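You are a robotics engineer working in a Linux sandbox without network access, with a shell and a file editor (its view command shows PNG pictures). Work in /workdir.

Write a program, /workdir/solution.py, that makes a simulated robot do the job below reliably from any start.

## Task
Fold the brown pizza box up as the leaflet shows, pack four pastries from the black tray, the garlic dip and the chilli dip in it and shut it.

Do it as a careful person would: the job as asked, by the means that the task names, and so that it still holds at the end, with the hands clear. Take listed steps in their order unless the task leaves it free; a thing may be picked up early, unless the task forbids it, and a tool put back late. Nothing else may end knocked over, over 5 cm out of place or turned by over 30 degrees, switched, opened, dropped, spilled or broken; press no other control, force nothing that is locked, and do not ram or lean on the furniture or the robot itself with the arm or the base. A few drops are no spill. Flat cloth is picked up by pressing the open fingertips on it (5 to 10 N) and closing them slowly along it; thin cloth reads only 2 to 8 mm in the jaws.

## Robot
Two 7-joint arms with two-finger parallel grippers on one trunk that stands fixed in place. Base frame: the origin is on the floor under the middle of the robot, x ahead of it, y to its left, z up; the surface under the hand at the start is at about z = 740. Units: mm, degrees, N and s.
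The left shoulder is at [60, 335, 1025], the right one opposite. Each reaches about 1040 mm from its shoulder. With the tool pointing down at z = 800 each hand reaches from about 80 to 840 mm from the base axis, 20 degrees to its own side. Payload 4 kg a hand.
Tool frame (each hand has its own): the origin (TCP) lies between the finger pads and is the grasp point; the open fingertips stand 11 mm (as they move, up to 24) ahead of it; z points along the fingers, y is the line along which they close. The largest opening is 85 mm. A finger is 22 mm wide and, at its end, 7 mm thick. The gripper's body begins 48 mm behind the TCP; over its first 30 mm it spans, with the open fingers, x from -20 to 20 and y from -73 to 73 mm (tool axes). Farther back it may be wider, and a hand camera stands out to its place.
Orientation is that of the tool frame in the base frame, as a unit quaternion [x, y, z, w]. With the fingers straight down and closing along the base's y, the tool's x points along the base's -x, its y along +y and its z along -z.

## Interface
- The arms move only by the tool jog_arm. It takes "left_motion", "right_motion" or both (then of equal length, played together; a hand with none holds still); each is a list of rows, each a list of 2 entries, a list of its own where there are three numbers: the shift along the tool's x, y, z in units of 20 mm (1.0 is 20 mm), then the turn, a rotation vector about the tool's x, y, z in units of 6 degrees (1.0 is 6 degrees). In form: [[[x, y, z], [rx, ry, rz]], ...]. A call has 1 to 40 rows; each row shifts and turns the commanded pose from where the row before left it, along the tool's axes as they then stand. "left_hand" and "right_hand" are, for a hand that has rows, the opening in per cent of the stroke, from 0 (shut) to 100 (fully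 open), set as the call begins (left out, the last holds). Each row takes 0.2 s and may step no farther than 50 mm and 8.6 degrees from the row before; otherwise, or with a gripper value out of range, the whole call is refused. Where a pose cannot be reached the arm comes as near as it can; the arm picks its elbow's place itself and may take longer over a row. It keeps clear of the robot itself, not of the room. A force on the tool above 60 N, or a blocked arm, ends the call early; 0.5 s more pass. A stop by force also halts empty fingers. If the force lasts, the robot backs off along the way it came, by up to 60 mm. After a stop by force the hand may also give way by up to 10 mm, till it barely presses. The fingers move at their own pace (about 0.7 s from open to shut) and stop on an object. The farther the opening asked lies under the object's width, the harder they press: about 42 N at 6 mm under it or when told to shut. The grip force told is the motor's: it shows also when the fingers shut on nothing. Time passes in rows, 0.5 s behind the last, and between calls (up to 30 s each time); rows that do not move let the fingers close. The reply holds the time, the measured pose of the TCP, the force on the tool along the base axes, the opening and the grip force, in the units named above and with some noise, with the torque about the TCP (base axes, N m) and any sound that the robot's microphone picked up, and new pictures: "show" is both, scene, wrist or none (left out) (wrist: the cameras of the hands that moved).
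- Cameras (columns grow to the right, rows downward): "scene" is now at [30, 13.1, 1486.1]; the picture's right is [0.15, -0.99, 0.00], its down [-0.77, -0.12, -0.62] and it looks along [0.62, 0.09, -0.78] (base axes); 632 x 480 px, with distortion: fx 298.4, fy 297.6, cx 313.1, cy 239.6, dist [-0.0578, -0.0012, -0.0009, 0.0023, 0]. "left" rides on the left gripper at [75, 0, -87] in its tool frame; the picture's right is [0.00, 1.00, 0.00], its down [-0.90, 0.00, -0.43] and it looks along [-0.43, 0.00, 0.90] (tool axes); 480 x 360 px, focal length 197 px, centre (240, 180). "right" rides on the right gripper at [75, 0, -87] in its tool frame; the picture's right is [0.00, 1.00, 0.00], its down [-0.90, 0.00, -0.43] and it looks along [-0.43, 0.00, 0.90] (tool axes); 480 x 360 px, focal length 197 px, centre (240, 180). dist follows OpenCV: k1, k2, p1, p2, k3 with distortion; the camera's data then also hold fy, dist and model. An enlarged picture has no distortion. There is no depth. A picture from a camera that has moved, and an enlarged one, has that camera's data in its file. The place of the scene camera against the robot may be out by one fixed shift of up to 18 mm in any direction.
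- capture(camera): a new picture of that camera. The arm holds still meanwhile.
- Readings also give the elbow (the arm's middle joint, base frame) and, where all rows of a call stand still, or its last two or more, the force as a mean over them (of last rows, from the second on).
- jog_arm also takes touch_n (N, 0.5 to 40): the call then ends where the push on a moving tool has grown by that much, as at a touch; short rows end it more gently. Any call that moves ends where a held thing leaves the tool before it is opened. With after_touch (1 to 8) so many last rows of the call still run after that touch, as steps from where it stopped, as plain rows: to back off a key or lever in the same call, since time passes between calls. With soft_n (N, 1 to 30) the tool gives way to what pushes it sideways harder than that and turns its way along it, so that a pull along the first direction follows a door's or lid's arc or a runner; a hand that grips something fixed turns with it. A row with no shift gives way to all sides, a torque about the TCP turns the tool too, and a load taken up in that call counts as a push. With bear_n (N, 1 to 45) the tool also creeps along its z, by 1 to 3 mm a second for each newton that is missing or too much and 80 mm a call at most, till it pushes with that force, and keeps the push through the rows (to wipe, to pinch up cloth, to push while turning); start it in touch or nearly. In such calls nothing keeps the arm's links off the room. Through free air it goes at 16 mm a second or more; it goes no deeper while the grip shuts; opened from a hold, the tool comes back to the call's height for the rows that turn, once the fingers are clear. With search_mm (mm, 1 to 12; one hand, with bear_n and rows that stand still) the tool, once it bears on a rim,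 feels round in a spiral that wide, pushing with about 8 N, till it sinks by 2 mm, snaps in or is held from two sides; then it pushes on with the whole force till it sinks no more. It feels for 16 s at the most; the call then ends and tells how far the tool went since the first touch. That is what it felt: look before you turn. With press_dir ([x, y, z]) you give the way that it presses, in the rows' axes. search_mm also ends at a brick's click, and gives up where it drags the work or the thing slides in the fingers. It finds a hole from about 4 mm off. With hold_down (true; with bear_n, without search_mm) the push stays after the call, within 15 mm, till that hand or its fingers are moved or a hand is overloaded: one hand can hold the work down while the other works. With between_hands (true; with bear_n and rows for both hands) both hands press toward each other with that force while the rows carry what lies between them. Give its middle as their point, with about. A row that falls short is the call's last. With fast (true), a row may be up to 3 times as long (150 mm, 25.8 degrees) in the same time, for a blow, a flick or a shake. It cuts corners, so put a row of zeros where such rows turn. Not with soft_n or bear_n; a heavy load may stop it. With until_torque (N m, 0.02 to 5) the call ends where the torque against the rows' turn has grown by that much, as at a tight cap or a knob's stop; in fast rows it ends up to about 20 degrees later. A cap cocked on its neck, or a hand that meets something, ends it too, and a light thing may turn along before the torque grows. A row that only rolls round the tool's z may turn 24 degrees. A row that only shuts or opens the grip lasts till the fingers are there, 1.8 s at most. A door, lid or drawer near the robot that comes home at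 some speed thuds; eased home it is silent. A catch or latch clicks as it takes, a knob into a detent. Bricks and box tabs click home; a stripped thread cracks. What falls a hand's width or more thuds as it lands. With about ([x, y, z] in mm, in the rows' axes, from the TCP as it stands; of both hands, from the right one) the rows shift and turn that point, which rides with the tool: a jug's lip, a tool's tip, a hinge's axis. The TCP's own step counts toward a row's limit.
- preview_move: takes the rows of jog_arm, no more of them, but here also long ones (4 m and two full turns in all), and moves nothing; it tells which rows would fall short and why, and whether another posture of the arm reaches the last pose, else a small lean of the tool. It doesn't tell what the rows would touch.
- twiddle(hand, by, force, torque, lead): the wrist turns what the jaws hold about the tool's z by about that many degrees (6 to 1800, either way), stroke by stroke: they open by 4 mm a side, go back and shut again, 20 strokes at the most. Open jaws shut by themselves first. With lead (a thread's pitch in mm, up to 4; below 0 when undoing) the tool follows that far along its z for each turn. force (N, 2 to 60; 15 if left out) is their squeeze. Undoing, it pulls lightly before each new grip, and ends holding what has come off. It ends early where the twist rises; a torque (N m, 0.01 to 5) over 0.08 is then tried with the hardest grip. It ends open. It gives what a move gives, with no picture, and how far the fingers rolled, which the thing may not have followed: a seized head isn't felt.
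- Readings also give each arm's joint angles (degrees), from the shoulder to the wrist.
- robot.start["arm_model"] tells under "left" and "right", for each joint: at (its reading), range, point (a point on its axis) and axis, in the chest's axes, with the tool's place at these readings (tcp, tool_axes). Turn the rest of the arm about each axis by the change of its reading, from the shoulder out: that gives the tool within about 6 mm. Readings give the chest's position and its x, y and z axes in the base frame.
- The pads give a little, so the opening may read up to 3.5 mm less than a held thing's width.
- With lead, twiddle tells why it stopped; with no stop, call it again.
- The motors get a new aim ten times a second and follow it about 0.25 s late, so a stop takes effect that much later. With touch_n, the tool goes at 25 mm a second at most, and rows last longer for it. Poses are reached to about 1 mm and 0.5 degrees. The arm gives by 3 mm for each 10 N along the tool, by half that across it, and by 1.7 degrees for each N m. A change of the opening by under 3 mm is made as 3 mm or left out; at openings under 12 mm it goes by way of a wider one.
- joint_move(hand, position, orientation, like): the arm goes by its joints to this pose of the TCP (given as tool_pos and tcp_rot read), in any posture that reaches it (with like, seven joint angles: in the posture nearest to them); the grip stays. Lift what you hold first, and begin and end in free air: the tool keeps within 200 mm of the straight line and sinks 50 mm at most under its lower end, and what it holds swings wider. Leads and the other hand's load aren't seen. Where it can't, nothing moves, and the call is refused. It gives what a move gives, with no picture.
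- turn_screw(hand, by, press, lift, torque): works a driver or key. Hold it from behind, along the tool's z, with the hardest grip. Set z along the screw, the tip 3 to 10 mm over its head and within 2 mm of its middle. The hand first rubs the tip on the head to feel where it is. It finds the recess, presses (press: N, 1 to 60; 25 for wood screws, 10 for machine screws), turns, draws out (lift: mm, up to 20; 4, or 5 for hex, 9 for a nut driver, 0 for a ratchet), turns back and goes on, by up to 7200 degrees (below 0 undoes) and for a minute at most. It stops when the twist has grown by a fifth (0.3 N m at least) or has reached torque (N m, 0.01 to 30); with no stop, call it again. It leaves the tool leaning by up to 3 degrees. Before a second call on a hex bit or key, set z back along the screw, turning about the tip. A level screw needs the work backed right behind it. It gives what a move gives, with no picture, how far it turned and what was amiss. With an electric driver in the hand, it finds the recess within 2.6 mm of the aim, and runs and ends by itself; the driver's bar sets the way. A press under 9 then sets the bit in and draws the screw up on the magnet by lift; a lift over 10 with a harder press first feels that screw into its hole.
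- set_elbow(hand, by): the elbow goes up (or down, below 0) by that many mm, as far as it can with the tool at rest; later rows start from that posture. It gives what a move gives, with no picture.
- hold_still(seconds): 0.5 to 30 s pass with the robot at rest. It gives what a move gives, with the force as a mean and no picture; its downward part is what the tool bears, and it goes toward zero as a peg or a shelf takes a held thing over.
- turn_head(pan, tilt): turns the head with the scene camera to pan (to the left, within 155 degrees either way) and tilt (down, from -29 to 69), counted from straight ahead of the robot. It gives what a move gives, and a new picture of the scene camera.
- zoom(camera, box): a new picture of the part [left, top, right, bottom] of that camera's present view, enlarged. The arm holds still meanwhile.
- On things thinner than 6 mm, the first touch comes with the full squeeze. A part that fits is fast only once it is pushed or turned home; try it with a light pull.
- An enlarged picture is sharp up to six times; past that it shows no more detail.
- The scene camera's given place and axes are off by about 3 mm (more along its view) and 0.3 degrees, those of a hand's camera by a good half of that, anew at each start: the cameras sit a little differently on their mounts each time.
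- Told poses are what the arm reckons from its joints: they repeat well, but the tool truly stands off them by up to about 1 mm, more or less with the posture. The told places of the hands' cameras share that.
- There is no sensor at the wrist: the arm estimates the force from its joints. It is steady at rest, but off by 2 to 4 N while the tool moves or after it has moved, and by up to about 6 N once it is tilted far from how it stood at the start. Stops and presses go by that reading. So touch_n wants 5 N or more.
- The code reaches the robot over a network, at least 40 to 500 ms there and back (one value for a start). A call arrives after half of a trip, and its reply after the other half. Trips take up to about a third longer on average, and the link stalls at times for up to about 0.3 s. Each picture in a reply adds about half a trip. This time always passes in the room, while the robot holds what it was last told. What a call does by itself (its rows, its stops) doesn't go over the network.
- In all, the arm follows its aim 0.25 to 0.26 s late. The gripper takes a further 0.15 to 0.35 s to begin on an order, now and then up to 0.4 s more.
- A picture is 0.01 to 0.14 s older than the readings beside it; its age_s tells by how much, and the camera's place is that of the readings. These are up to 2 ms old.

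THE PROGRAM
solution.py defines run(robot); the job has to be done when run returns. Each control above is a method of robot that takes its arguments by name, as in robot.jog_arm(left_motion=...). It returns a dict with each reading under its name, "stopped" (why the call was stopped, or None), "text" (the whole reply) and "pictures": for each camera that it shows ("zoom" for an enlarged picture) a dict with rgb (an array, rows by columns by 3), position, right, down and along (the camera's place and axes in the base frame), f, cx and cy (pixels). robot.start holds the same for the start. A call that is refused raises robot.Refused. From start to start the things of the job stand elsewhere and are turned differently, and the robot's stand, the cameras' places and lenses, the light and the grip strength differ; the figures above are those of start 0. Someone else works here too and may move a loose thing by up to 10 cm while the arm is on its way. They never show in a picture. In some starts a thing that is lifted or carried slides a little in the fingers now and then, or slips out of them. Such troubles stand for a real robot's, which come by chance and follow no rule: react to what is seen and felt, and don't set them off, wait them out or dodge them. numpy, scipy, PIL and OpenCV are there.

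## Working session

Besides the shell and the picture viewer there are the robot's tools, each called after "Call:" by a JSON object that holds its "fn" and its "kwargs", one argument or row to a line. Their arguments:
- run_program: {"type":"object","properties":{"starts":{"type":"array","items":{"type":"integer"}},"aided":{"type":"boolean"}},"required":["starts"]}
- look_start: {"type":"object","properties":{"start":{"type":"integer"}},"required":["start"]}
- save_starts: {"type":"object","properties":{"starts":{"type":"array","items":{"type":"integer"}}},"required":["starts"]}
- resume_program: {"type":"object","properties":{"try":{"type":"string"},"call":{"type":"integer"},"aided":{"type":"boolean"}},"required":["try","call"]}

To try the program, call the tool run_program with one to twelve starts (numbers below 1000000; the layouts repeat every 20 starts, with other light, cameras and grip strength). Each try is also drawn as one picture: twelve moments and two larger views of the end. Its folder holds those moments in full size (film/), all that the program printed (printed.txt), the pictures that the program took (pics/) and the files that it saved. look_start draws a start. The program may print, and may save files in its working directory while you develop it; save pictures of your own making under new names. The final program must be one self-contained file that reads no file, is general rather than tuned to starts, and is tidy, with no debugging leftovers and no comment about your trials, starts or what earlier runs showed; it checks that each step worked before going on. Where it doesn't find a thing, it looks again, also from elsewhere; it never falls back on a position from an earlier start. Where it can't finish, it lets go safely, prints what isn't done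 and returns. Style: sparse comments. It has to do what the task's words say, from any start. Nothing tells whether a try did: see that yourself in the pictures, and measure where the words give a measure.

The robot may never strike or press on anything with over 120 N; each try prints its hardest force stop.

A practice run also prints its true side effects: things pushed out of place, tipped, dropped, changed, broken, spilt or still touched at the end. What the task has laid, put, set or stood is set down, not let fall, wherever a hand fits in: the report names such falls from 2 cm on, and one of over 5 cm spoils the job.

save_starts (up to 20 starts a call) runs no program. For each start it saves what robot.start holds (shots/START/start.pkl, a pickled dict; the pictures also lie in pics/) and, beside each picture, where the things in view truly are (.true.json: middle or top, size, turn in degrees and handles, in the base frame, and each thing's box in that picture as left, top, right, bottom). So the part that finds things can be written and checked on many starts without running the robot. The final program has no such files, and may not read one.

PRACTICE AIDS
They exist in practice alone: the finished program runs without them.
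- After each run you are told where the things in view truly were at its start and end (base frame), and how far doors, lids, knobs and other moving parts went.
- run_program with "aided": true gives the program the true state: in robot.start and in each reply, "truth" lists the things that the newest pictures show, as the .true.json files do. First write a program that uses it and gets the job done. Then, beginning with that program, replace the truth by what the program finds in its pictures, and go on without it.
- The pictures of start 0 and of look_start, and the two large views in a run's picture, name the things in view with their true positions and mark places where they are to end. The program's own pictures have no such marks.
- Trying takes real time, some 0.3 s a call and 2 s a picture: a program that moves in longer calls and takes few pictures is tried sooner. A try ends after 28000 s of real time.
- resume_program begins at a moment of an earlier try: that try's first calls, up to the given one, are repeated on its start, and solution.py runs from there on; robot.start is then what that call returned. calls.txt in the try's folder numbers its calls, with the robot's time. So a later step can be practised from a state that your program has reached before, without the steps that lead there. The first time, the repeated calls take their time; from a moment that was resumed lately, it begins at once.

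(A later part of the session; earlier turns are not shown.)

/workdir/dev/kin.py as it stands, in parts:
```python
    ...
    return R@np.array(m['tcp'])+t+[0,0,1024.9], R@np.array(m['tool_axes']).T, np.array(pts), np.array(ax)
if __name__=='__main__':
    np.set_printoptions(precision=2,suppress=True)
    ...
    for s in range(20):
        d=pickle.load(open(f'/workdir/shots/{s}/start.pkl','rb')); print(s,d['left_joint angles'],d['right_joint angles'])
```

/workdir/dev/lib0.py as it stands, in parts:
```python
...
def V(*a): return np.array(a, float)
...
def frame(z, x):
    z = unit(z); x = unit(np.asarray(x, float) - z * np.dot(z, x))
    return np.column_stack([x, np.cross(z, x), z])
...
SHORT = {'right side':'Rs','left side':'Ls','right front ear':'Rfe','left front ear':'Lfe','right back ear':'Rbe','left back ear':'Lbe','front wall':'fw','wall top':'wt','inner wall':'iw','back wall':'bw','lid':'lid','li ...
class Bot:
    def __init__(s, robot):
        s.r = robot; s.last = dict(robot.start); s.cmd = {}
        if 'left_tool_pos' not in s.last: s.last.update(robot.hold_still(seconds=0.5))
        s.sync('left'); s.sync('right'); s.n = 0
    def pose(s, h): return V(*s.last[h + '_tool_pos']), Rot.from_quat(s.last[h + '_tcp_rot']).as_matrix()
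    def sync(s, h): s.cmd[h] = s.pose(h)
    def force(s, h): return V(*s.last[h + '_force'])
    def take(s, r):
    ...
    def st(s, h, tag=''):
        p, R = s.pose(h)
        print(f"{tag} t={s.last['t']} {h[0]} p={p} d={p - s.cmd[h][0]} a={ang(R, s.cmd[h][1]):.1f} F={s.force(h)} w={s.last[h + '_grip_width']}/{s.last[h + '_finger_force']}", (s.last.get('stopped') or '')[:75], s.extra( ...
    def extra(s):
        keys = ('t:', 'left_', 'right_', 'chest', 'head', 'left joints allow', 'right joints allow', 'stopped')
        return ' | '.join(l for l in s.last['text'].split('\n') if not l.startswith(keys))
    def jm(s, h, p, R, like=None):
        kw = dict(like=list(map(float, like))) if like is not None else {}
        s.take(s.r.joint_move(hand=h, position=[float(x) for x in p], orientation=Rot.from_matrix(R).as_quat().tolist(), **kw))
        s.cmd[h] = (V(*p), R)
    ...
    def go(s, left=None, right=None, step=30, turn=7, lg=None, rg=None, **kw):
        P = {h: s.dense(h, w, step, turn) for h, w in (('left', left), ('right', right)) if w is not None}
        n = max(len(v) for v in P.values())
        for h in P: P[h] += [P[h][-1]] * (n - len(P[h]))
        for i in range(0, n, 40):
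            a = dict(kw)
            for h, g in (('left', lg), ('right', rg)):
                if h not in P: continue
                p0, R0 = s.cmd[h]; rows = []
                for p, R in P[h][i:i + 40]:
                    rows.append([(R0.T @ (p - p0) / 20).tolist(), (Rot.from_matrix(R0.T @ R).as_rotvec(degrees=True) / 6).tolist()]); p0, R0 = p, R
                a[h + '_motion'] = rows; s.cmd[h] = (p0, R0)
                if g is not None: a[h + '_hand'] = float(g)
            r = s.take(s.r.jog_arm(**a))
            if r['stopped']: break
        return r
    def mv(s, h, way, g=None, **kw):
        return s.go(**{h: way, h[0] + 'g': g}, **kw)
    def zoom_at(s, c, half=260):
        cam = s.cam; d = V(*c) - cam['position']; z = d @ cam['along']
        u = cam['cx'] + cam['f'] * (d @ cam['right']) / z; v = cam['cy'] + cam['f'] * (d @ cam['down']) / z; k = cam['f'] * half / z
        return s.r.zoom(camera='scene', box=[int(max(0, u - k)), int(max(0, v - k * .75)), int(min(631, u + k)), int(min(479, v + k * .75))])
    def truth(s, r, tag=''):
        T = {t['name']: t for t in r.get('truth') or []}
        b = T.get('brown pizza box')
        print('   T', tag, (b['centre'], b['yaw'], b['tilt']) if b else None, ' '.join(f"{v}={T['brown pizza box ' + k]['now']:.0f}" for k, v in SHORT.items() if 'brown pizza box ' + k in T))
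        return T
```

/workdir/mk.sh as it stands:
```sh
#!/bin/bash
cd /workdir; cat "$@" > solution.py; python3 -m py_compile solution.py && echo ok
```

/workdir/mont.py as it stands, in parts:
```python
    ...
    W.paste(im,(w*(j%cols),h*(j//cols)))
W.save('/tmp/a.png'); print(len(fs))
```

```bash
cd /workdir
cat > dev/e1.py <<'E'
def run(robot):
    b = Bot(robot); b.cam = robot.start['pictures']['scene']
    C = V(365, -43, 740)
    RL = frame(V(0, -0.3, -1), V(0, 1, 0)); RR = frame(V(0.2, 0.2, -1), V(0, -1, 0))
    b.jm('right', (300, -330, 950), RR)
    b.jm('left', (490, -70, 900), RL)
    b.mv('left', [V(490, -90, 765)], g=100)
    b.mv('left', [V(490, -90, 750)], step=3); b.st('left')
    b.mv('left', [V(400, -90, 750)], step=8); b.st('left')
    b.mv('left', [V(400, -90, 800)])
    T = b.truth(b.zoom_at(C))
    c = T['brown pizza box']['centre']
    b.mv('left', [V(c[0] + 30, 10, 800)], g=0)
    b.mv('left', [V(c[0] + 30, 10, 770)])
    b.mv('left', [V(c[0] + 30, 10, 756)], step=3); b.st('left')
    hx = c[0] - 101.5; y = -95
    b.mv('right', [V(hx - 72, -200, 850), V(hx - 72, y, 800), V(hx - 72, y, 745)], g=0); b.st('right')
    b.truth(robot.capture(camera='right'))
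    def look(tag):
        b.st('right', tag); b.truth(robot.capture(camera='right'))
    for x, z in ((-60, 745), (-58, 750), (-55, 757), (-51, 765), (-45, 775), (-35, 785)):
        b.mv('right', [V(hx + x, y, z)] * 3, step=3); look(f'x{x}')
    for x in (-30, -15, 0, 15, 25):
        b.mv('right', [V(hx + x, y, 795)] * 3, step=4); look(f'x{x}')
        b.mv('right', [V(hx - 65, y, 785)] * 3, step=10); look('back')
    robot.hold_still(seconds=20)
    b.truth(robot.capture(camera='right'))
    b.truth(b.zoom_at(C))
E
./mk.sh dev/lib0.py dev/e1.py
```

```text
ok
```

Call:
{"fn": "run_program", "kwargs": {
  "starts": [1],
  "aided": true
}}

```text
start 1: the program ran to its end; ended at 116 s after 47 calls; force stops 0; side effects: pz box is still touched; picture: runs/007_start1/film.png
truly, at the start (base frame, mm): brown pizza box middle [455.0, -43.0, 741.0], turned -179.0 degrees; pastry middle [435.0, 349.0, 755.0], turned -111.0 degrees; brown pizza box inside top [455.0, -45.0, 743.0], turned -179.0 degrees; pastry middle [631.0, 293.0, 755.0], turned -102.0 degrees; pastry middle [566.0, 312.0, 755.0], turned -105.0 degrees; pastry middle [500.0, 330.0, 755.0], turned -108.0 degrees; garlic dip middle [498.0, -479.0, 756.0], turned 131.0 degrees; chilli dip middle [566.0, -419.0, 756.0], turned 131.0 degrees; black tray middle [533.0, 321.0, 745.0], turned -106.0 degrees; brown pizza box inner wall middle [454.0, 121.0, 741.0], turned to -0.0 degrees (shut 90.0, open 0.0); brown pizza box wall top middle [454.0, 93.0, 741.0], turned to -0.0 degrees (shut 90.0, open 0.0); brown pizza box front wall middle [454.0, 64.0, 741.0], turned to -0.0 degrees (shut 90.0, open 0.0); brown pizza box back wall middle [457.0, -151.0, 741.0], turned to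 -0.0 degrees (shut 90.0, open 0.0); brown pizza box left front ear middle [581.0, 65.0, 741.0], turned to -0.0 degrees (shut 90.0, open 0.0); brown pizza box right back ear middle [330.0, -152.0, 741.0], turned to 0.0 degrees (shut 90.0, open 0.0); brown pizza box lid middle [458.0, -253.0, 741.0], turned to 0.0 degrees (shut 90.0, open 0.0)
truly, at the end (base frame, mm): brown pizza box middle [385.0, -46.0, 741.0], turned -178.0 degrees; pastry middle [435.0, 349.0, 755.0], turned -111.0 degrees; brown pizza box inside top [385.0, -48.0, 743.0], turned -178.0 degrees; pastry middle [631.0, 293.0, 755.0], turned -102.0 degrees; pastry middle [566.0, 312.0, 755.0], turned -105.0 degrees; pastry middle [500.0, 330.0, 755.0], turned -108.0 degrees; garlic dip middle [498.0, -479.0, 756.0], turned 131.0 degrees; chilli dip middle [566.0, -419.0, 756.0], turned 131.0 degrees; brown pizza box front wall middle [382.0, 61.0, 742.0], turned to 0.0 degrees (shut 90.0, open 0.0); brown pizza box wall top middle [382.0, 90.0, 742.0], turned to -0.0 degrees (shut 90.0, open 0.0); brown pizza box left front ear middle [509.0, 65.0, 742.0], turned to -0.0 degrees (shut 90.0, open 0.0); brown pizza box left side middle [512.0, -42.0, 742.0], turned to 0.0 degrees (shut 90.0, open 0.0); brown pizza box inner wall middle [381.0, 119.0, 742.0], turned to -0.0 degrees (shut 90.0, open 0.0); brown pizza box back wall middle [388.0, -153.0, 741.0], turned to 0.0 degrees (shut 90.0, open 0.0); brown pizza box right front ear middle [256.0, 58.0, 742.0], turned to 0.0 degrees (shut 90.0, open 0.0); brown pizza box right side middle [258.0, -49.0, 742.0], turned to 0.0 degrees (shut 90.0, open 0.0)
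truly, parts that move: brown pizza box inner wall turns from 90 (shut) to 0 (open) degrees: -0 at the start, -0 to -0 on the way, -0 at the end; brown pizza box wall top turns from 90 (shut) to 0 (open) degrees: -0 at the start, -0 to -0 on the way, -0 at the end; brown pizza box front wall turns from 90 (shut) to 0 (open) degrees: -0 at the start, -0 to -0 on the way, 0 at the end; brown pizza box back wall turns from 90 (shut) to 0 (open) degrees: -0 at the start, -0 to -0 on the way, 0 at the end; brown pizza box left front ear turns from 90 (shut) to 0 (open) degrees: -0 at the start, -0 to -0 on the way, -0 at the end; brown pizza box right back ear turns from 90 (shut) to 0 (open) degrees: 0 at the start, 0 to 0 on the way, 0 at the end; brown pizza box lid turns from 90 (shut) to 0 (open) degrees: 0 at the start, 0 to 0 on the way, -0 at the end; brown pizza box right lid wing turns from 90 (shut) to 0 (open) degrees: 0 at the start, 0 to 0 on the way, 0 at the end
0  
   T  ([385.0, -45.0, 741.0], -178.0, 0) Rs=0 Ls=0 Rfe=0 Lfe=0 fw=0 wt=0 iw=-0 bw=0
x-45 t=50.0 r p=[ 292.6 -278.8  941.2] d=[  55.1 -183.8  166.2] a=0.1 F=[ 1.3 -1.8 -0.7] w=0.0/31.9  
   T  ([385.0, -45.0, 741.0], -178.0, 0) Rs=0 Ls=0 Rfe=0 Lfe=0 fw=0 wt=-0 iw=-0 bw=0
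x-35 t=52.8 r p=[ 302.9 -278.8  951. ] d=[  55.4 -183.8  166. ] a=0.1 F=[ 0.7 -1.9 -0.5] w=0.0/31.6  
   T  ([385.0, -45.0, 741.0], -178.0, 0) Rs=0 Ls=0 Rfe=0 Lfe=0 fw=0 wt=-0 iw=-0 bw=0
x-30 t=55.3 r p=[ 308.1 -278.5  961.1] d=[  55.6 -183.5  166.1] a=0.1 F=[ 1.  -0.9 -0.4] w=0.0/32.8  
   T  ([385.0, -45.0, 741.0], -178.0, 0) Rs=0 Ls=0 Rfe=0 Lfe=0 fw=0 wt=-0 iw=-0 bw=0
back t=57.9 r p=[ 272.9 -278.2  951.4] d=[  55.4 -183.2  166.4] a=0.1 F=[ 1.1 -0.3 -0.3] w=0.0/32.3  
   T  ([385.0, -45.0, 741.0], -178.0, 0) Rs=0 Ls=0 Rfe=0 Lfe=0 fw=0 wt=-0 iw=-0 bw=0
x-15 t=62.3 r p=[ 322.4 -278.4  961.6] d=[  54.9 -183.4  166.6] a=0.1 F=[ 1.  -0.7 -0.1] w=0.0/32.0  
   T  ([385.0, -45.0, 741.0], -178.0, 0) Rs=0 Ls=0 Rfe=0 Lfe=0 fw=0 wt=-0 iw=-0 bw=0
back t=65.3 r p=[ 272.7 -278.6  951.8] d=[  55.2 -183.6  166.8] a=0.1 F=[ 1.3 -1.4 -0.7] w=0.0/31.4  
   T  ([385.0, -45.0, 741.0], -178.0, 0) Rs=0 Ls=0 Rfe=0 Lfe=0 fw=0 wt=-0 iw=-0 bw=0
x0 t=70.5 r p=[ 338.  -277.4  961.4] d=[  55.5 -182.4  166.4] a=0.1 F=[ 1.4 -1.4 -2.3] w=0.0/32.3  
   T  ([385.0, -45.0, 741.0], -178.0, 0) Rs=0 Ls=0 Rfe=0 Lfe=0 fw=0 wt=-0 iw=-0 bw=0
back t=73.7 r p=[ 273.5 -278.3  951.3] d=[  56.  -183.3  166.3] a=0.1 F=[ 0.4 -0.8 -0.4] w=0.0/32.4  
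   T  ([385.0, -45.0, 741.0], -178.0, 0) Rs=0 Ls=0 Rfe=0 Lfe=0 fw=0 wt=-0 iw=-0 bw=0
x15 t=79.7 r p=[ 352.6 -278.3  960.5] d=[  55.1 -183.3  165.5] a=0.1 F=[ 0.8 -1.4 -1.6] w=0.0/32.1  
   T  ([385.0, -45.0, 741.0], -178.0, 0) Rs=0 Ls=0 Rfe=0 Lfe=0 fw=0 wt=-0 iw=-0 bw=0
back t=83.3 r p=[ 273.2 -278.5  950. ] d=[  55.7 -183.5  165. ] a=0.1 F=[ 1.8 -1.8 -0.8] w=0.0/32.0  
   T  ([385.0, -46.0, 741.0], -178.0, 0) Rs=0 Ls=0 Rfe=0 Lfe=0 fw=0 wt=-0 iw=-0 bw=0
x25 t=89.8 r p=[ 362.8 -279.6  960.5] d=[  55.3 -184.6  165.5] a=0.1 F=[ 0.8 -1.  -0.7] w=0.0/32.0  
   T  ([385.0, -46.0, 741.0], -178.0, 0) Rs=0 Ls=0 Rfe=0 Lfe=0 fw=0 wt=-0 iw=-0 bw=0
back t=93.6 r p=[ 272.7 -278.8  950.9] d=[  55.2 -183.8  165.9] a=0.1 F=[ 1.8 -1.9 -0.4] w=0.0/32.0  
   T  ([385.0, -46.0, 741.0], -178.0, 0) Rs=0 Ls=0 Rfe=0 Lfe=0 fw=0 wt=-0 iw=-0 bw=0
   T  ([385.0, -46.0, 741.0], -178.0, 0) Rs=0 Ls=0 Rfe=0 Lfe=-0 fw=0 wt=-0 iw=-0 bw=0
   T  ([385.0, -46.0, 741.0], -178.0, 0) Rs=0 Ls=0 Rfe=0 Lfe=-0 fw=0 wt=-0 iw=-0 bw=0
```

```bash
cd /workdir; head -9 runs/007_start1/printed.txt; head -14 runs/007_start1/calls.txt; ls runs/007_start1/pics | grep png | head -8 | tr '\n' ' '
```

```text
 t=25.8 l p=[489.9 -89.9 756.1] d=[-0.1  0.1  6.1] a=0.0 F=[-3.7  2.4 11.3] w=85.5/0.5  
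 t=29.1 l p=[404.9 -90.8 755. ] d=[ 4.9 -0.8  5. ] a=1.1 F=[3.2 1.7 9.1] w=86.3/4.0  
   T  ([384.0, -45.0, 742.0], -178.0, 0) Rs=0 Ls=0 Rbe=0 Lbe=0 fw=0 wt=0 bw=0 lid=-0
 t=35.6 l p=[413.7  10.9 768.4] d=[-0.3  0.9 12.4] a=0.5 F=[-6.7  5.5 29.2] w=0.0/34.0  
 t=37.8 r p=[ 265.4 -278.9  911.5] d=[  54.9 -183.9  166.5] a=0.1 F=[ 0.8 -2.6 -0.7] w=0.0/31.8  right hand out of reach, approached as far as the arm can: row 3 (row 3: joint 4 at its end (1 is at the shoulder); short by 8.0 mm and 0.0 degrees)
   T  ([384.0, -45.0, 741.0], -178.0, 0) Rs=0 Ls=0 Rfe=0 Lfe=0 fw=0 wt=0 iw=0 bw=0
x-60 t=40.4 r p=[ 277.8 -278.6  911.8] d=[  55.3 -183.6  166.8] a=0.1 F=[ 1.2 -0.5 -1.1] w=0.0/32.0  
   T  ([384.0, -45.0, 741.0], -178.0, 0) Rs=0 Ls=0 Rfe=0 Lfe=0 fw=0 wt=0 iw=0 bw=0
x-58 t=42.6 r p=[ 279.3 -278.9  916.5] d=[  54.8 -183.9  166.5] a=0.1 F=[ 1.5 -1.7 -0.5] w=0.0/32.2  
1 8.1 s joint_move
2 22.0 s joint_move
3 23.9 s jog_arm
4 25.8 s jog_arm
5 29.1 s jog_arm
6 30.3 s jog_arm
7 30.7 s zoom
8 32.7 s jog_arm
9 33.8 s jog_arm
10 35.6 s jog_arm
11 37.8 s jog_arm
12 38.2 s capture
13 40.4 s jog_arm
14 40.8 s capture
000_left.png 000_right.png 000_scene.png 010_zoom.png 016_right.png 018_right.png 021_right.png 023_right.png 
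```

```bash
cd /workdir
python3 - <<'E'
s=open('/workdir/dev/lib0.py').read()
s=s.replace("""            if r['stopped']: break
""","""            if 'out of reach' in r['text']:
                print('SHORT', s.extra()); raise SystemExit
            if r['stopped']: break
""").replace("raise SystemExit","raise Short()").replace("class Bot:","class Short(Exception): pass\nclass Bot:")
s+='''
def run(robot):
    try: main(robot)
    except (Short, robot.Refused) as e: print('ABORT', repr(e)[:300])
'''
open('/workdir/dev/lib0.py','w').write(s)
E
cat > dev/e1.py <<'E'
def main(robot):
    b = Bot(robot); b.cam = robot.start['pictures']['scene']
    C = V(365, -43, 740)
    RL = frame(V(0, -0.3, -1), V(0, 1, 0)); RR = frame(V(0.15, 0.0, -1), V(0, -1, 0))
    b.jm('right', (400, -330, 950), RR)
    b.jm('left', (490, -70, 900), RL)
    b.mv('left', [V(490, -90, 765)], g=100)
    b.mv('left', [V(490, -90, 750)], step=3)
    b.mv('left', [V(385, -90, 750)], step=8)
    b.mv('left', [V(385, -90, 800)])
    T = b.truth(b.zoom_at(C))
    c = T['brown pizza box']['centre']
    RL = frame(V(-0.3, -0.4, -1), V(0, 1, 0))
    b.mv('left', [(V(c[0] + 50, 10, 800), RL)], g=0)
    b.mv('left', [V(c[0] + 50, 10, 770)])
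    b.mv('left', [V(c[0] + 50, 10, 754)], step=3); b.st('left')
    hx = c[0] - 101.5; y = -70
    b.mv('right', [V(300, -120, 850), V(hx - 68, y, 800), V(hx - 68, y, 745)], g=0); b.st('right')
    def look(tag):
        T = {t['name']: t for t in robot.capture(camera='right')['truth']}
        n = [T[k]['now'] for k in ('brown pizza box right side',) if k in T]
        print(tag, n, b.pose('right')[0] - b.cmd['right'][0], b.force('right'))
    for x, z in ((-60, 745), (-58, 750), (-55, 757), (-51, 765), (-45, 775), (-35, 785)):
        b.mv('right', [V(hx + x, y, z)] * 3, step=3); look(f'x{x}')
    for x in (-30, -15, 0, 15, 25):
        b.mv('right', [V(hx + x, y, 795)] * 3, step=4); look(f'x{x}')
        b.mv('right', [V(hx - 65, y, 785)] * 3, step=10); look('back')
    robot.hold_still(seconds=20)
    b.truth(robot.capture(camera='right'))
    b.truth(b.zoom_at(C))
E
./mk.sh dev/lib0.py dev/e1.py
```

```text
ok
```

Call:
{"fn": "run_program", "kwargs": {
  "starts": [1],
  "aided": true
}}

```text
start 1: the program ran to its end; ended at 43 s after 11 calls; force stops 0; side effects: pz box is still touched; picture: runs/008_start1/film.png
truly, at the start (base frame, mm): brown pizza box middle [455.0, -43.0, 741.0], turned -179.0 degrees; pastry middle [435.0, 349.0, 755.0], turned -111.0 degrees; brown pizza box inside top [455.0, -45.0, 743.0], turned -179.0 degrees; pastry middle [631.0, 293.0, 755.0], turned -102.0 degrees; pastry middle [566.0, 312.0, 755.0], turned -105.0 degrees; pastry middle [500.0, 330.0, 755.0], turned -108.0 degrees; garlic dip middle [498.0, -479.0, 756.0], turned 131.0 degrees; chilli dip middle [566.0, -419.0, 756.0], turned 131.0 degrees; black tray middle [533.0, 321.0, 745.0], turned -106.0 degrees; brown pizza box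 inner wall middle [454.0, 121.0, 741.0], turned to -0.0 degrees (shut 90.0, open 0.0); brown pizza box wall top middle [454.0, 93.0, 741.0], turned to -0.0 degrees (shut 90.0, open 0.0); brown pizza box front wall middle [454.0, 64.0, 741.0], turned to -0.0 degrees (shut 90.0, open 0.0); brown pizza box back wall middle [457.0, -151.0, 741.0], turned to -0.0 degrees (shut 90.0, open 0.0); brown pizza box left front ear middle [581.0, 65.0, 741.0], turned to -0.0 degrees (shut 90.0, open 0.0); brown pizza box right back ear middle [330.0, -152.0, 741.0], turned to 0.0 degrees (shut 90.0, open 0.0); brown pizza box lid middle [458.0, -253.0, 741.0], turned to 0.0 degrees (shut 90.0, open 0.0)
truly, at the end (base frame, mm): brown pizza box middle [371.0, -45.0, 741.0], turned -177.0 degrees; pastry middle [435.0, 349.0, 755.0], turned -111.0 degrees; brown pizza box inside top [371.0, -47.0, 743.0], turned -177.0 degrees; pastry middle [631.0, 293.0, 755.0], turned -102.0 degrees; pastry middle [566.0, 312.0, 755.0], turned -105.0 degrees; pastry middle [500.0, 330.0, 755.0], turned -108.0 degrees; chilli dip middle [566.0, -419.0, 756.0], turned 131.0 degrees; brown pizza box right side middle [244.0, -51.0, 742.0], turned to 0.0 degrees (shut 90.0, open 0.0); brown pizza box front wall middle [366.0, 62.0, 742.0], turned to 0.0 degrees (shut 90.0, open 0.0); brown pizza box left side middle [498.0, -40.0, 742.0], turned to 0.0 degrees (shut 90.0, open 0.0); brown pizza box left front ear middle [493.0, 68.0, 742.0], turned to 0.0 degrees (shut 90.0, open 0.0); brown pizza box wall top middle [365.0, 91.0, 742.0], turned to -0.0 degrees (shut 90.0, open 0.0); brown pizza box right back ear middle [249.0, -158.0, 742.0], turned to 0.0 degrees (shut 90.0, open 0.0); brown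 pizza box inner wall middle [364.0, 119.0, 742.0], turned to -0.0 degrees (shut 90.0, open 0.0); brown pizza box right front ear middle [239.0, 57.0, 742.0], turned to 0.0 degrees (shut 90.0, open 0.0); brown pizza box back wall middle [376.0, -152.0, 741.0], turned to 0.0 degrees (shut 90.0, open 0.0)
truly, parts that move: brown pizza box inner wall turns from 90 (shut) to 0 (open) degrees: -0 at the start, -0 to -0 on the way, -0 at the end; brown pizza box wall top turns from 90 (shut) to 0 (open) degrees: -0 at the start, -0 to -0 on the way, -0 at the end; brown pizza box front wall turns from 90 (shut) to 0 (open) degrees: -0 at the start, -0 to -0 on the way, 0 at the end; brown pizza box back wall turns from 90 (shut) to 0 (open) degrees: -0 at the start, -0 to -0 on the way, 0 at the end; brown pizza box left front ear turns from 90 (shut) to 0 (open) degrees: -0 at the start, -0 to -0 on the way, 0 at the end; brown pizza box right back ear turns from 90 (shut) to 0 (open) degrees: 0 at the start, 0 to 0 on the way, 0 at the end; brown pizza box lid turns from 90 (shut) to 0 (open) degrees: 0 at the start, 0 to 0 on the way, 0 at the end; brown pizza box lid flap turns from 90 (shut) to 0 (open) degrees: 0 at the start, 0 to 0 on the way, 0 at the end
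   T  ([370.0, -45.0, 742.0], -177.0, 0) Rs=0 Ls=0 Rbe=0 Lbe=0 fw=0 wt=-0 bw=-0 lid=0
 t=37.5 l p=[419.2  10.2 767.8] d=[-0.8  0.2 13.8] a=0.3 F=[-7.   6.1 29.6] w=0.0/34.0  
SHORT right hand out of reach, approached as far as the arm can: row 16 (row 16: the arm would meet the robot's body; short by 17.0 mm and 0.0 degrees)
ABORT Short()
```

```bash
cd /workdir
cat > dev/rect.py <<'E'
import numpy as np, cv2, pickle
def project(c,P):
    d=np.asarray(P,float)-np.asarray(c['position']); z=d@np.asarray(c['along']); x=d@np.asarray(c['right'])/z; y=d@np.asarray(c['down'])/z
    if 'dist' in c:
        k1,k2,p1,p2,k3=c['dist']; r=x*x+y*y; g=1+k1*r+k2*r*r+k3*r**3
        x,y=x*g+2*p1*x*y+p2*(r+2*x*x), y*g+p1*(r+2*y*y)+2*p2*x*y
    return np.stack([c['cx']+c['f']*x, c['cy']+c.get('fy',c['f'])*y],-1)
def top(c,x0,x1,y0,y1,res,z=741):
    X,Y=np.meshgrid(np.arange(x1,x0,-res),np.arange(y1,y0,-res),indexing='ij')
    uv=project(c,np.stack([X,Y,np.full(X.shape,z)],-1)).astype(np.float32)
    return cv2.remap(c['rgb'],uv[...,0],uv[...,1],cv2.INTER_LINEAR)
if __name__=='__main__':
    ims=[]
    for s in range(20):
        c=pickle.load(open(f'/workdir/shots/{s}/start.pkl','rb'))['pictures']['scene']
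        im=top(c,100,900,-700,700,3.6)
        for x in range(200,900,100): cv2.line(im,(0,int((900-x)/3.6)),(12,int((900-x)/3.6)),(0,0,255),1)
        cv2.line(im,(0,int((900-300)/3.6)),(400,int((900-300)/3.6)),(0,0,255),1);cv2.line(im,(0,int((900-700)/3.6)),(400,int((900-700)/3.6)),(0,0,255),1)
        cv2.putText(im,str(s),(15,20),0,.7,(255,0,0),2); ims.append(im)
    cv2.imwrite('/tmp/a.png',np.vstack([np.hstack(ims[i:i+4]) for i in range(0,20,4)])[...,::-1])
E
python3 dev/rect.py
```

```text
(no output)
```

View /tmp/a.png

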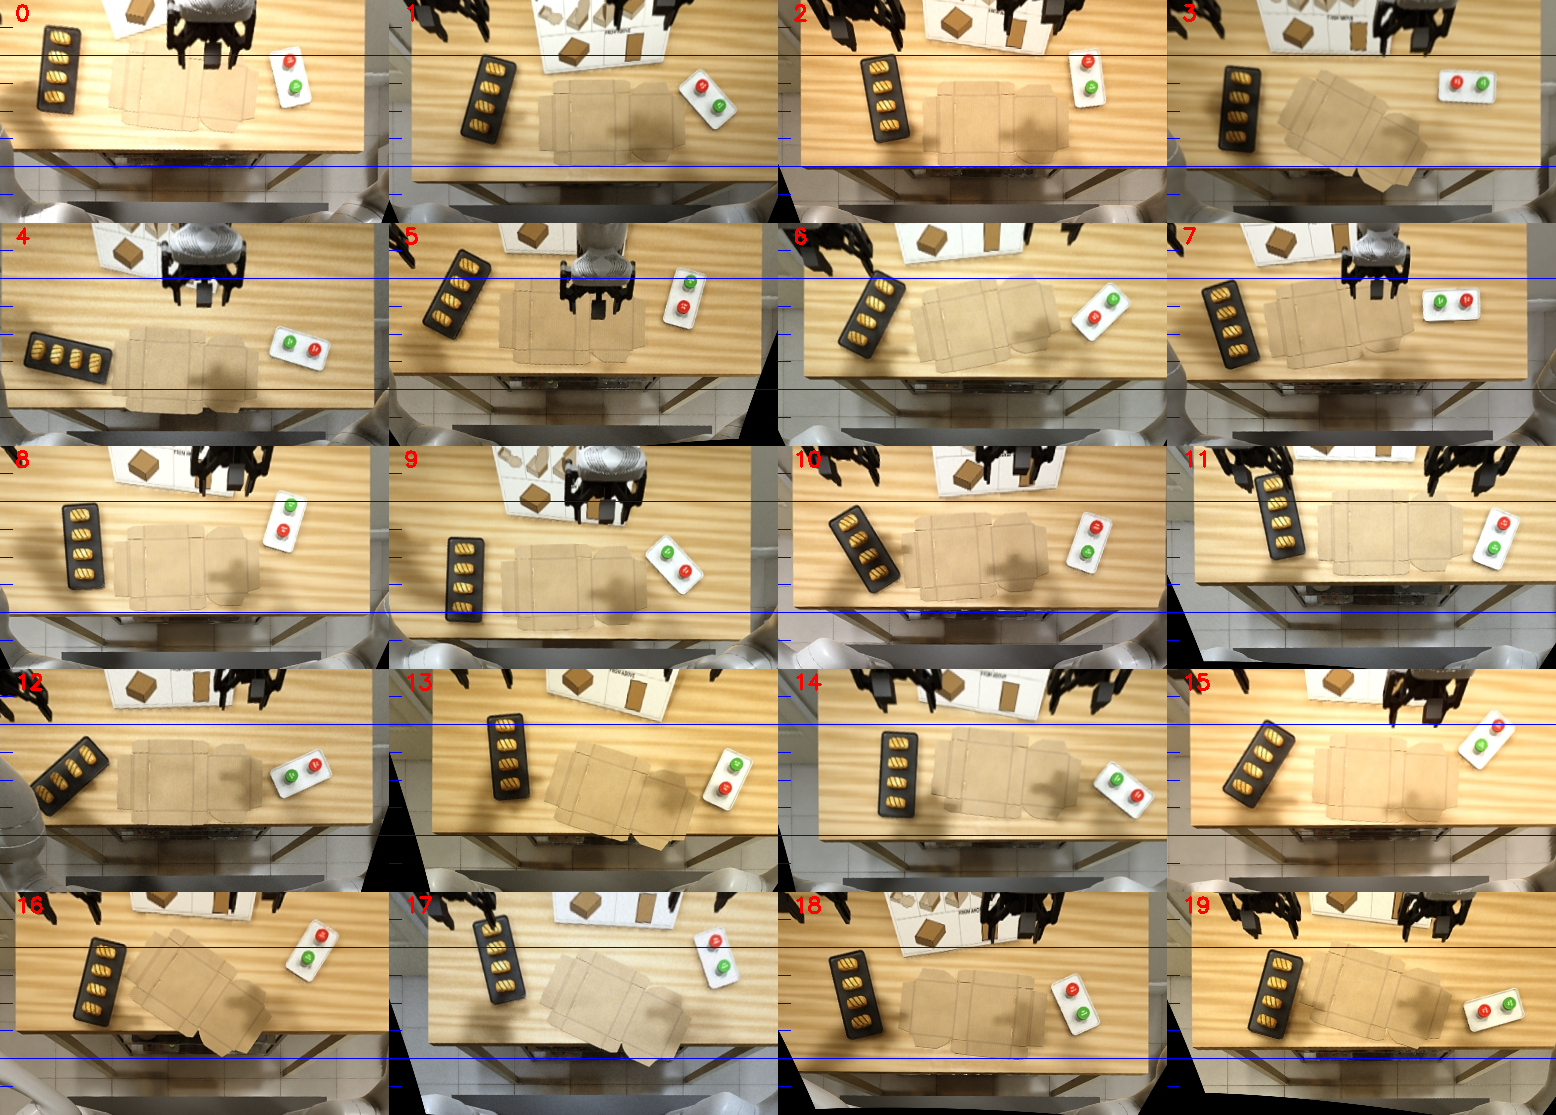

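```bash
cd /workdir
cat > dev/e1.py <<'E'
def main(robot):
    b = Bot(robot); b.cam = robot.start['pictures']['scene']
    C = V(520, -33, 740)
    RL = frame(V(0, -0.3, -1), V(0, 1, 0)); RR = frame(V(0.3, 0.1, -1), V(0, -1, 0))
    b.jm('right', (450, -330, 950), RR)
    b.jm('left', (590, -70, 900), RL)
    b.mv('left', [V(590, -90, 765)], g=100)
    b.mv('left', [V(590, -90, 750)], step=3)
    b.mv('left', [V(522, -90, 750)], step=8)
    b.mv('left', [V(522, -90, 800)])
    T = b.truth(b.zoom_at(C))
    c = T['brown pizza box']['centre']
    RL = frame(V(-0.1, -0.5, -1), V(0, 1, 0))
    b.mv('left', [(V(c[0] + 40, 30, 800), RL)], g=0)
    b.mv('left', [V(c[0] + 40, 30, 770)])
    b.mv('left', [V(c[0] + 40, 30, 754)], step=3); b.st('left')
    hx = c[0] - 101.5; y = -60
    b.mv('right', [V(380, -120, 850), V(hx - 70, y, 800), V(hx - 70, y, 745)], g=0); b.st('right')
    def look(tag):
        T = {t['name']: t for t in robot.capture(camera='right')['truth']}
        n = [T[k]['now'] for k in ('brown pizza box right side',) if k in T]
        print(tag, n, b.pose('right')[0] - b.cmd['right'][0], b.force('right'))
    for x, z in ((-60, 745), (-58, 750), (-55, 757), (-51, 765), (-45, 775), (-35, 785)):
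        b.mv('right', [V(hx + x, y, z)] * 3, step=3); look(f'x{x}')
    for x in (-30, -15, 0, 15, 25):
        b.mv('right', [V(hx + x, y, 795)] * 3, step=4); look(f'x{x}')
        b.mv('right', [V(hx - 65, y, 785)] * 3, step=10); look('back')
    robot.hold_still(seconds=20)
    b.truth(robot.capture(camera='right'))
    b.truth(b.zoom_at(C))
E
./mk.sh dev/lib0.py dev/e1.py
```

```text
ok
```

Call:
{"fn": "run_program", "kwargs": {
  "starts": [11],
  "aided": true
}}

```text
start 11: the program ran to its end; ended at 106 s after 46 calls; force stops 1, the hardest at 103 N; side effects: pz box is still touched; picture: runs/009_start11/film.png
truly, at the start (base frame, mm): brown pizza box middle [572.0, -33.0, 741.0], turned -180.0 degrees; pastry middle [529.0, 268.0, 755.0], turned -83.0 degrees; brown pizza box inside top [572.0, -35.0, 743.0], turned -180.0 degrees; pastry middle [729.0, 308.0, 755.0], turned -74.0 degrees; pastry middle [595.0, 281.0, 755.0], turned -80.0 degrees; pastry middle [662.0, 295.0, 755.0], turned -77.0 degrees; garlic dip middle [500.0, -458.0, 756.0], turned 68.0 degrees; chilli dip middle [584.0, -491.0, 756.0], turned 68.0 degrees; brown pizza box inner wall middle [571.0, 132.0, 741.0], turned to -0.0 degrees (shut 90.0, open 0.0); brown pizza box wall top middle [571.0, 103.0, 741.0], turned to -0.0 degrees (shut 90.0, open 0.0); black tray middle [629.0, 288.0, 745.0], turned -78.0 degrees; brown pizza box right front ear middle [444.0, 74.0, 741.0], turned to -0.0 degrees (shut 90.0, open 0.0); brown pizza box front wall middle [571.0, 74.0, 741.0], turned to -0.0 degrees (shut 90.0, open 0.0); brown pizza box right back ear middle [446.0, -141.0, 741.0], turned to 0.0 degrees (shut 90.0, open 0.0); brown pizza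 box right lid wing middle [457.0, -246.0, 741.0], turned to 0.0 degrees (shut 90.0, open 0.0); brown pizza box left front ear middle [698.0, 75.0, 741.0], turned to -0.0 degrees (shut 90.0, open 0.0)
truly, at the end (base frame, mm): brown pizza box middle [555.0, -31.0, 741.0], turned -174.0 degrees; pastry middle [529.0, 268.0, 755.0], turned -83.0 degrees; brown pizza box inside top [555.0, -32.0, 743.0], turned -174.0 degrees; pastry middle [729.0, 308.0, 755.0], turned -74.0 degrees; pastry middle [595.0, 281.0, 755.0], turned -80.0 degrees; pastry middle [662.0, 295.0, 755.0], turned -77.0 degrees; brown pizza box front wall middle [544.0, 76.0, 742.0], turned to 0.1 degrees (shut 90.0, open 0.0); brown pizza box wall top middle [541.0, 105.0, 742.0], turned to -0.0 degrees (shut 90.0, open 0.0); brown pizza box right side middle [434.0, -44.0, 757.0], turned to 36.8 degrees (shut 90.0, open 0.0); brown pizza box inner wall middle [538.0, 133.0, 742.0], turned to -0.0 degrees (shut 90.0, open 0.0); brown pizza box left front ear middle [670.0, 90.0, 742.0], turned to 0.2 degrees (shut 90.0, open 0.0); brown pizza box left side middle [682.0, -17.0, 742.0], turned to 0.9 degrees (shut 90.0, open 0.0); brown pizza box right back ear middle [445.0, -150.0, 757.0], turned to 0.0 degrees (shut 90.0, open 0.0); brown pizza box right front ear middle [423.0, 63.0, 757.0], turned to -0.0 degrees (shut 90.0, open 0.0); brown pizza box back wall middle [567.0, -137.0, 742.0], turned to 0.0 degrees (shut 90.0, open 0.0); brown pizza box left back ear middle [693.0, -124.0, 742.0], turned to 0.0 degrees (shut 90.0, open 0.0)
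truly, parts that move: brown pizza box inner wall turns from 90 (shut) to 0 (open) degrees: -0 at the start, -0 to -0 on the way, -0 at the end; brown pizza box wall top turns from 90 (shut) to 0 (open) degrees: -0 at the start, -0 to -0 on the way, -0 at the end; brown pizza box right front ear turns from 90 (shut) to 0 (open) degrees: -0 at the start, -0 to -0 on the way, -0 at the end; brown pizza box front wall turns from 90 (shut) to 0 (open) degrees: -0 at the start, -0 to 0.2 on the way, 0.1 at the end; brown pizza box right back ear turns from 90 (shut) to 0 (open) degrees: 0 at the start, 0 to 0 on the way, 0 at the end; brown pizza box right lid wing turns from 90 (shut) to 0 (open) degrees: 0 at the start, 0 to 0 on the way, 0 at the end; brown pizza box left front ear turns from 90 (shut) to 0 (open) degrees: -0 at the start, -0 to 0.2 on the way, 0.2 at the end; brown pizza box lid flap turns from 90 (shut) to 0 (open) degrees: 0 at the start, 0 to 0 on the way, 0 at the end
   T  ([519.0, -32.0, 742.0], -179.0, 0) Rs=0 Ls=0 Rbe=0 Lbe=0 fw=0 bw=0 lid=-0 Lw=0
 t=35.7 l p=[559.   30.4 768.2] d=[ 0.   0.4 14.2] a=0.2 F=[-8.6  5.6 24.7] w=0.0/17.3  
 t=39.9 r p=[347.9 -60.2 745.3] d=[ 0.4 -0.2  0.3] a=0.1 F=[-0.7  0.2  0.9] w=0.0/20.1  
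x-60 [-0.0] [-2.6 -0.9  0. ] [-5.6 -0.3  1.3]
x-58 [4.6] [-2.7 -2.4 -1.2] [-6.7 -1.2 -2.3]
x-55 [11.1] [-3.8 -3.  -2.1] [-7.7 -1.  -3.7]
x-51 [20.4] [-4.6 -3.4 -2.4] [-6.5 -2.6 -4.5]
x-45 [35.4] [-4.4 -2.7 -0.6] [-8.7 -4.4 -1.5]
x-35 [55.1] [-1.7 -0.7 -0.1] [-6.8 -0.9 -0.1]
x-30 [65.2] [-0.3 -0.6 -0.9] [-4.4 -1.9 -2.8]
back [31.2] [ 0.8 -0.9  0. ] [1.5 1.2 0.1]
x-15 [64.1] [-5.  -1.   7.9] [-14.8  -4.9  22.9]
back [32.6] [1.2 0.3 0.2] [-0.7  1.3  0.5]
x0 [59.5] [-2.5 -0.6 10.1] [-1.6  0.  -1.9]
back [36.8] [-3.5 -1.3 10.7] [-0.6 -0.4  1.4]
x15 [36.8] [-3.3 -1.5 11.4] [-1.4  0.1 -2.7]
back [36.8] [-2.5 -2.  11.8] [ 0.4  0.  -0.7]
x25 [36.8] [-3.1 -2.8 12. ] [-1.9  2.2 -0.1]
back [36.8] [-2.1 -2.1 11.6] [ 1.4 -0.5  1.1]
   T  ([555.0, -31.0, 741.0], -174.0, 0) Rs=37 Ls=1 Rfe=-0 Lfe=0 Rbe=0 fw=0 wt=-0 iw=-0
   T  ([555.0, -31.0, 741.0], -174.0, 0) Rs=37 Ls=1 Rfe=-0 Lfe=0 Rbe=0 fw=0 wt=-0 iw=-0
```

```bash
cd /workdir
cat > dev/e1.py <<'E'
def main(robot):
    b = Bot(robot); b.cam = robot.start['pictures']['scene']
    C = V(520, -33, 740)
    RL = frame(V(0, -0.5, -1), V(0, 1, 0))
    b.jm('right', (400, -330, 950), frame(-Z, V(-1, 0, 0)))
    b.jm('left', (610, 0, 900), RL)
    b.mv('left', [V(610, 0, 770)], g=100)
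    b.mv('left', [V(610, 0, 743)], step=3); b.st('left')
    xe = 572 - 152.5; y = -33
    def angle():
        T = {t['name']: t for t in robot.capture(camera='right')['truth']}
        return [T[k]['now'] for k in ('brown pizza box right side',) if k in T], T.get('brown pizza box', {}).get('centre')
    variants = [('side', frame(V(0.03, 0, -1), V(-1, 0, 0)), 0, V(-11, 0, 24)),
                ('corner', frame(V(0.03, 0, -1), V(-1, -1, 0)), 0, None),
                ('back', frame(V(0.03, 0, -1), V(0, -1, 0)), 0, None),
                ('pad', frame(V(0.1, 0, -1), V(0, -1, 0)), 45, None)]
    for name, R, g, _ in variants:
        ahead = 24.1 if g == 0 else 21.3
        lead = {'side': 11, 'corner': 13, 'back': 7, 'pad': -19}[name]
        p0 = V(xe - lead - 5, y, 740 + ahead + (2.5 if g else 0))
        b.mv('right', [(p0 + V(0, 0, 60), R)], g=g)
        b.mv('right', [p0 + V(0, 0, 5)]); b.mv('right', [p0 - V(0, 0, .5)], step=2); print(name, b.pose('right')[0] - b.cmd['right'][0], b.force('right'))
        p = p0 + V(5 + 13, 0, 0)
        b.mv('right', [p], step=3); print(' in', b.pose('right')[0] - b.cmd['right'][0], b.force('right'), b.pose('right')[0])
        def at(a, r=51): return p + V(51 - r * np.cos(np.radians(a)), 0, r * np.sin(np.radians(a)) * .9)
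        b.mv('right', [at(a) for a in (5, 10, 15, 20)], step=10); print(' up', b.pose('right')[0] - b.cmd['right'][0], b.force('right'), angle())
        b.mv('right', [at(20)] * 8); print(' wait', b.pose('right')[0] - b.cmd['right'][0], b.force('right'), angle())
        b.mv('right', [at(20) - V(22, 0, 0), at(20) + V(-22, 0, 40)], step=8); print(' off', angle())
E
./mk.sh dev/lib0.py dev/e1.py
```

```text
ok
```

Call:
{"fn": "run_program", "kwargs": {
  "starts": [11],
  "aided": true
}}

```text
start 11: the program ran to its end; ended at 70 s after 44 calls; force stops 0; side effects: pz box is still touched; picture: runs/010_start11/film.png
truly, at the start (base frame, mm): brown pizza box middle [572.0, -33.0, 741.0], turned -180.0 degrees; pastry middle [529.0, 268.0, 755.0], turned -83.0 degrees; brown pizza box inside top [572.0, -35.0, 743.0], turned -180.0 degrees; pastry middle [729.0, 308.0, 755.0], turned -74.0 degrees; pastry middle [595.0, 281.0, 755.0], turned -80.0 degrees; pastry middle [662.0, 295.0, 755.0], turned -77.0 degrees; garlic dip middle [500.0, -458.0, 756.0], turned 68.0 degrees; chilli dip middle [584.0, -491.0, 756.0], turned 68.0 degrees; brown pizza box inner wall middle [571.0, 132.0, 741.0], turned to -0.0 degrees (shut 90.0, open 0.0); brown pizza box wall top middle [571.0, 103.0, 741.0], turned to -0.0 degrees (shut 90.0, open 0.0); black tray middle [629.0, 288.0, 745.0], turned -78.0 degrees; brown pizza box right front ear middle [444.0, 74.0, 741.0], turned to -0.0 degrees (shut 90.0, open 0.0); brown pizza box front wall middle [571.0, 74.0, 741.0], turned to -0.0 degrees (shut 90.0, open 0.0); brown pizza box right back ear middle [446.0, -141.0, 741.0], turned to 0.0 degrees (shut 90.0, open 0.0); brown pizza box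 right lid wing middle [457.0, -246.0, 741.0], turned to 0.0 degrees (shut 90.0, open 0.0); brown pizza box left front ear middle [698.0, 75.0, 741.0], turned to -0.0 degrees (shut 90.0, open 0.0)
truly, at the end (base frame, mm): brown pizza box middle [581.0, -33.0, 741.0], turned -180.0 degrees; pastry middle [529.0, 268.0, 755.0], turned -83.0 degrees; brown pizza box inside top [581.0, -35.0, 743.0], turned -180.0 degrees; pastry middle [729.0, 308.0, 755.0], turned -74.0 degrees; pastry middle [595.0, 281.0, 755.0], turned -80.0 degrees; pastry middle [662.0, 295.0, 755.0], turned -77.0 degrees; garlic dip middle [500.0, -458.0, 756.0], turned 68.0 degrees; chilli dip middle [584.0, -491.0, 756.0], turned 68.0 degrees; brown pizza box right side middle [454.0, -34.0, 741.0], turned to -0.0 degrees (shut 90.0, open 0.0); brown pizza box front wall middle [580.0, 74.0, 742.0], turned to 0.0 degrees (shut 90.0, open 0.0); brown pizza box left side middle [708.0, -33.0, 742.0], turned to 0.0 degrees (shut 90.0, open 0.0); brown pizza box wall top middle [580.0, 103.0, 742.0], turned to -0.0 degrees (shut 90.0, open 0.0); brown pizza box left front ear middle [707.0, 75.0, 742.0], turned to 0.0 degrees (shut 90.0, open 0.0); brown pizza box right front ear middle [453.0, 73.0, 742.0], turned to 0.0 degrees (shut 90.0, open 0.0); brown pizza box right back ear middle [455.0, -141.0, 742.0], turned to 0.0 degrees (shut 90.0, open 0.0); brown pizza box inner wall middle [580.0, 131.0, 742.0], turned to -0.0 degrees (shut 90.0, open 0.0)
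truly, parts that move: brown pizza box inner wall turns from 90 (shut) to 0 (open) degrees: -0 at the start, -0 to -0 on the way, -0 at the end; brown pizza box wall top turns from 90 (shut) to 0 (open) degrees: -0 at the start, -0 to -0 on the way, -0 at the end; brown pizza box right front ear turns from 90 (shut) to 0 (open) degrees: -0 at the start, -0 to -0 on the way, 0 at the end; brown pizza box front wall turns from 90 (shut) to 0 (open) degrees: -0 at the start, -0 to -0 on the way, 0 at the end; brown pizza box right back ear turns from 90 (shut) to 0 (open) degrees: 0 at the start, 0 to 0 on the way, 0 at the end; brown pizza box right lid wing turns from 90 (shut) to 0 (open) degrees: 0 at the start, 0 to 0 on the way, 0 at the end; brown pizza box left front ear turns from 90 (shut) to 0 (open) degrees: -0 at the start, -0 to -0 on the way, 0 at the end; brown pizza box lid flap turns from 90 (shut) to 0 (open) degrees: 0 at the start, 0 to 0 on the way, 0 at the end
 t=18.9 l p=[610.7  -0.8 756.7] d=[ 0.7 -0.8 13.7] a=0.2 F=[-5.6  3.5 19.1] w=85.5/0.5  
side [-0.2 -0.7  0.7] [0.5 1.2 0.6]
 in [-5.1 -0.7  0.2] [-12.3   0.1   1.6] [416.4 -33.7 764.3]
 up [0.7 0.4 0.9] [ 0.7 -0.6  1.6] ([0.0], [581.0, -33.0, 741.0])
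 wait [0.5 0.3 0.9] [ 0.6 -0.7  1.5] ([0.0], [581.0, -33.0, 741.0])
 off ([0.0], [581.0, -33.0, 741.0])
corner [0.  0.4 1.2] [-1.9 -1.4  0.6]
 in [-0.5  0.3  2. ] [-4.5 -1.   3.7] [419.  -32.7 766.1]
 up [0.1 0.  1.6] [-0.2  0.9 -0.4] ([-0.0], [581.0, -33.0, 741.0])
 wait [-0.1 -0.1  1.1] [-0.2  0.9 -0.7] ([-0.0], [581.0, -33.0, 741.0])
 off ([-0.0], [581.0, -33.0, 741.0])
back [0.1 0.  1.1] [ 0.   0.4 -0.6]
 in [ 0.3 -0.4  2.2] [-4.5  1.4  1.1] [425.8 -33.4 766.3]
 up [ 0.4 -0.1  1.1] [-0.4  1.8 -1.5] ([-0.0], [581.0, -33.0, 741.0])
 wait [ 0.5 -0.2  1. ] [-0.8  2.1 -1.6] ([-0.0], [581.0, -33.0, 741.0])
 off ([-0.0], [581.0, -33.0, 741.0])
pad [0.2 0.  1.3] [-0.1  1.1  2.3]
 in [-0.3  0.8  3.3] [-3.4  0.1  4.7] [451.2 -32.2 767.1]
 up [0.3 0.2 1.5] [-1.3  2.  -1.1] ([-0.0], [581.0, -33.0, 741.0])
 wait [0.1 0.2 1.1] [-1.3  2.1 -1.1] ([-0.0], [581.0, -33.0, 741.0])
 off ([-0.0], [581.0, -33.0, 741.0])
```

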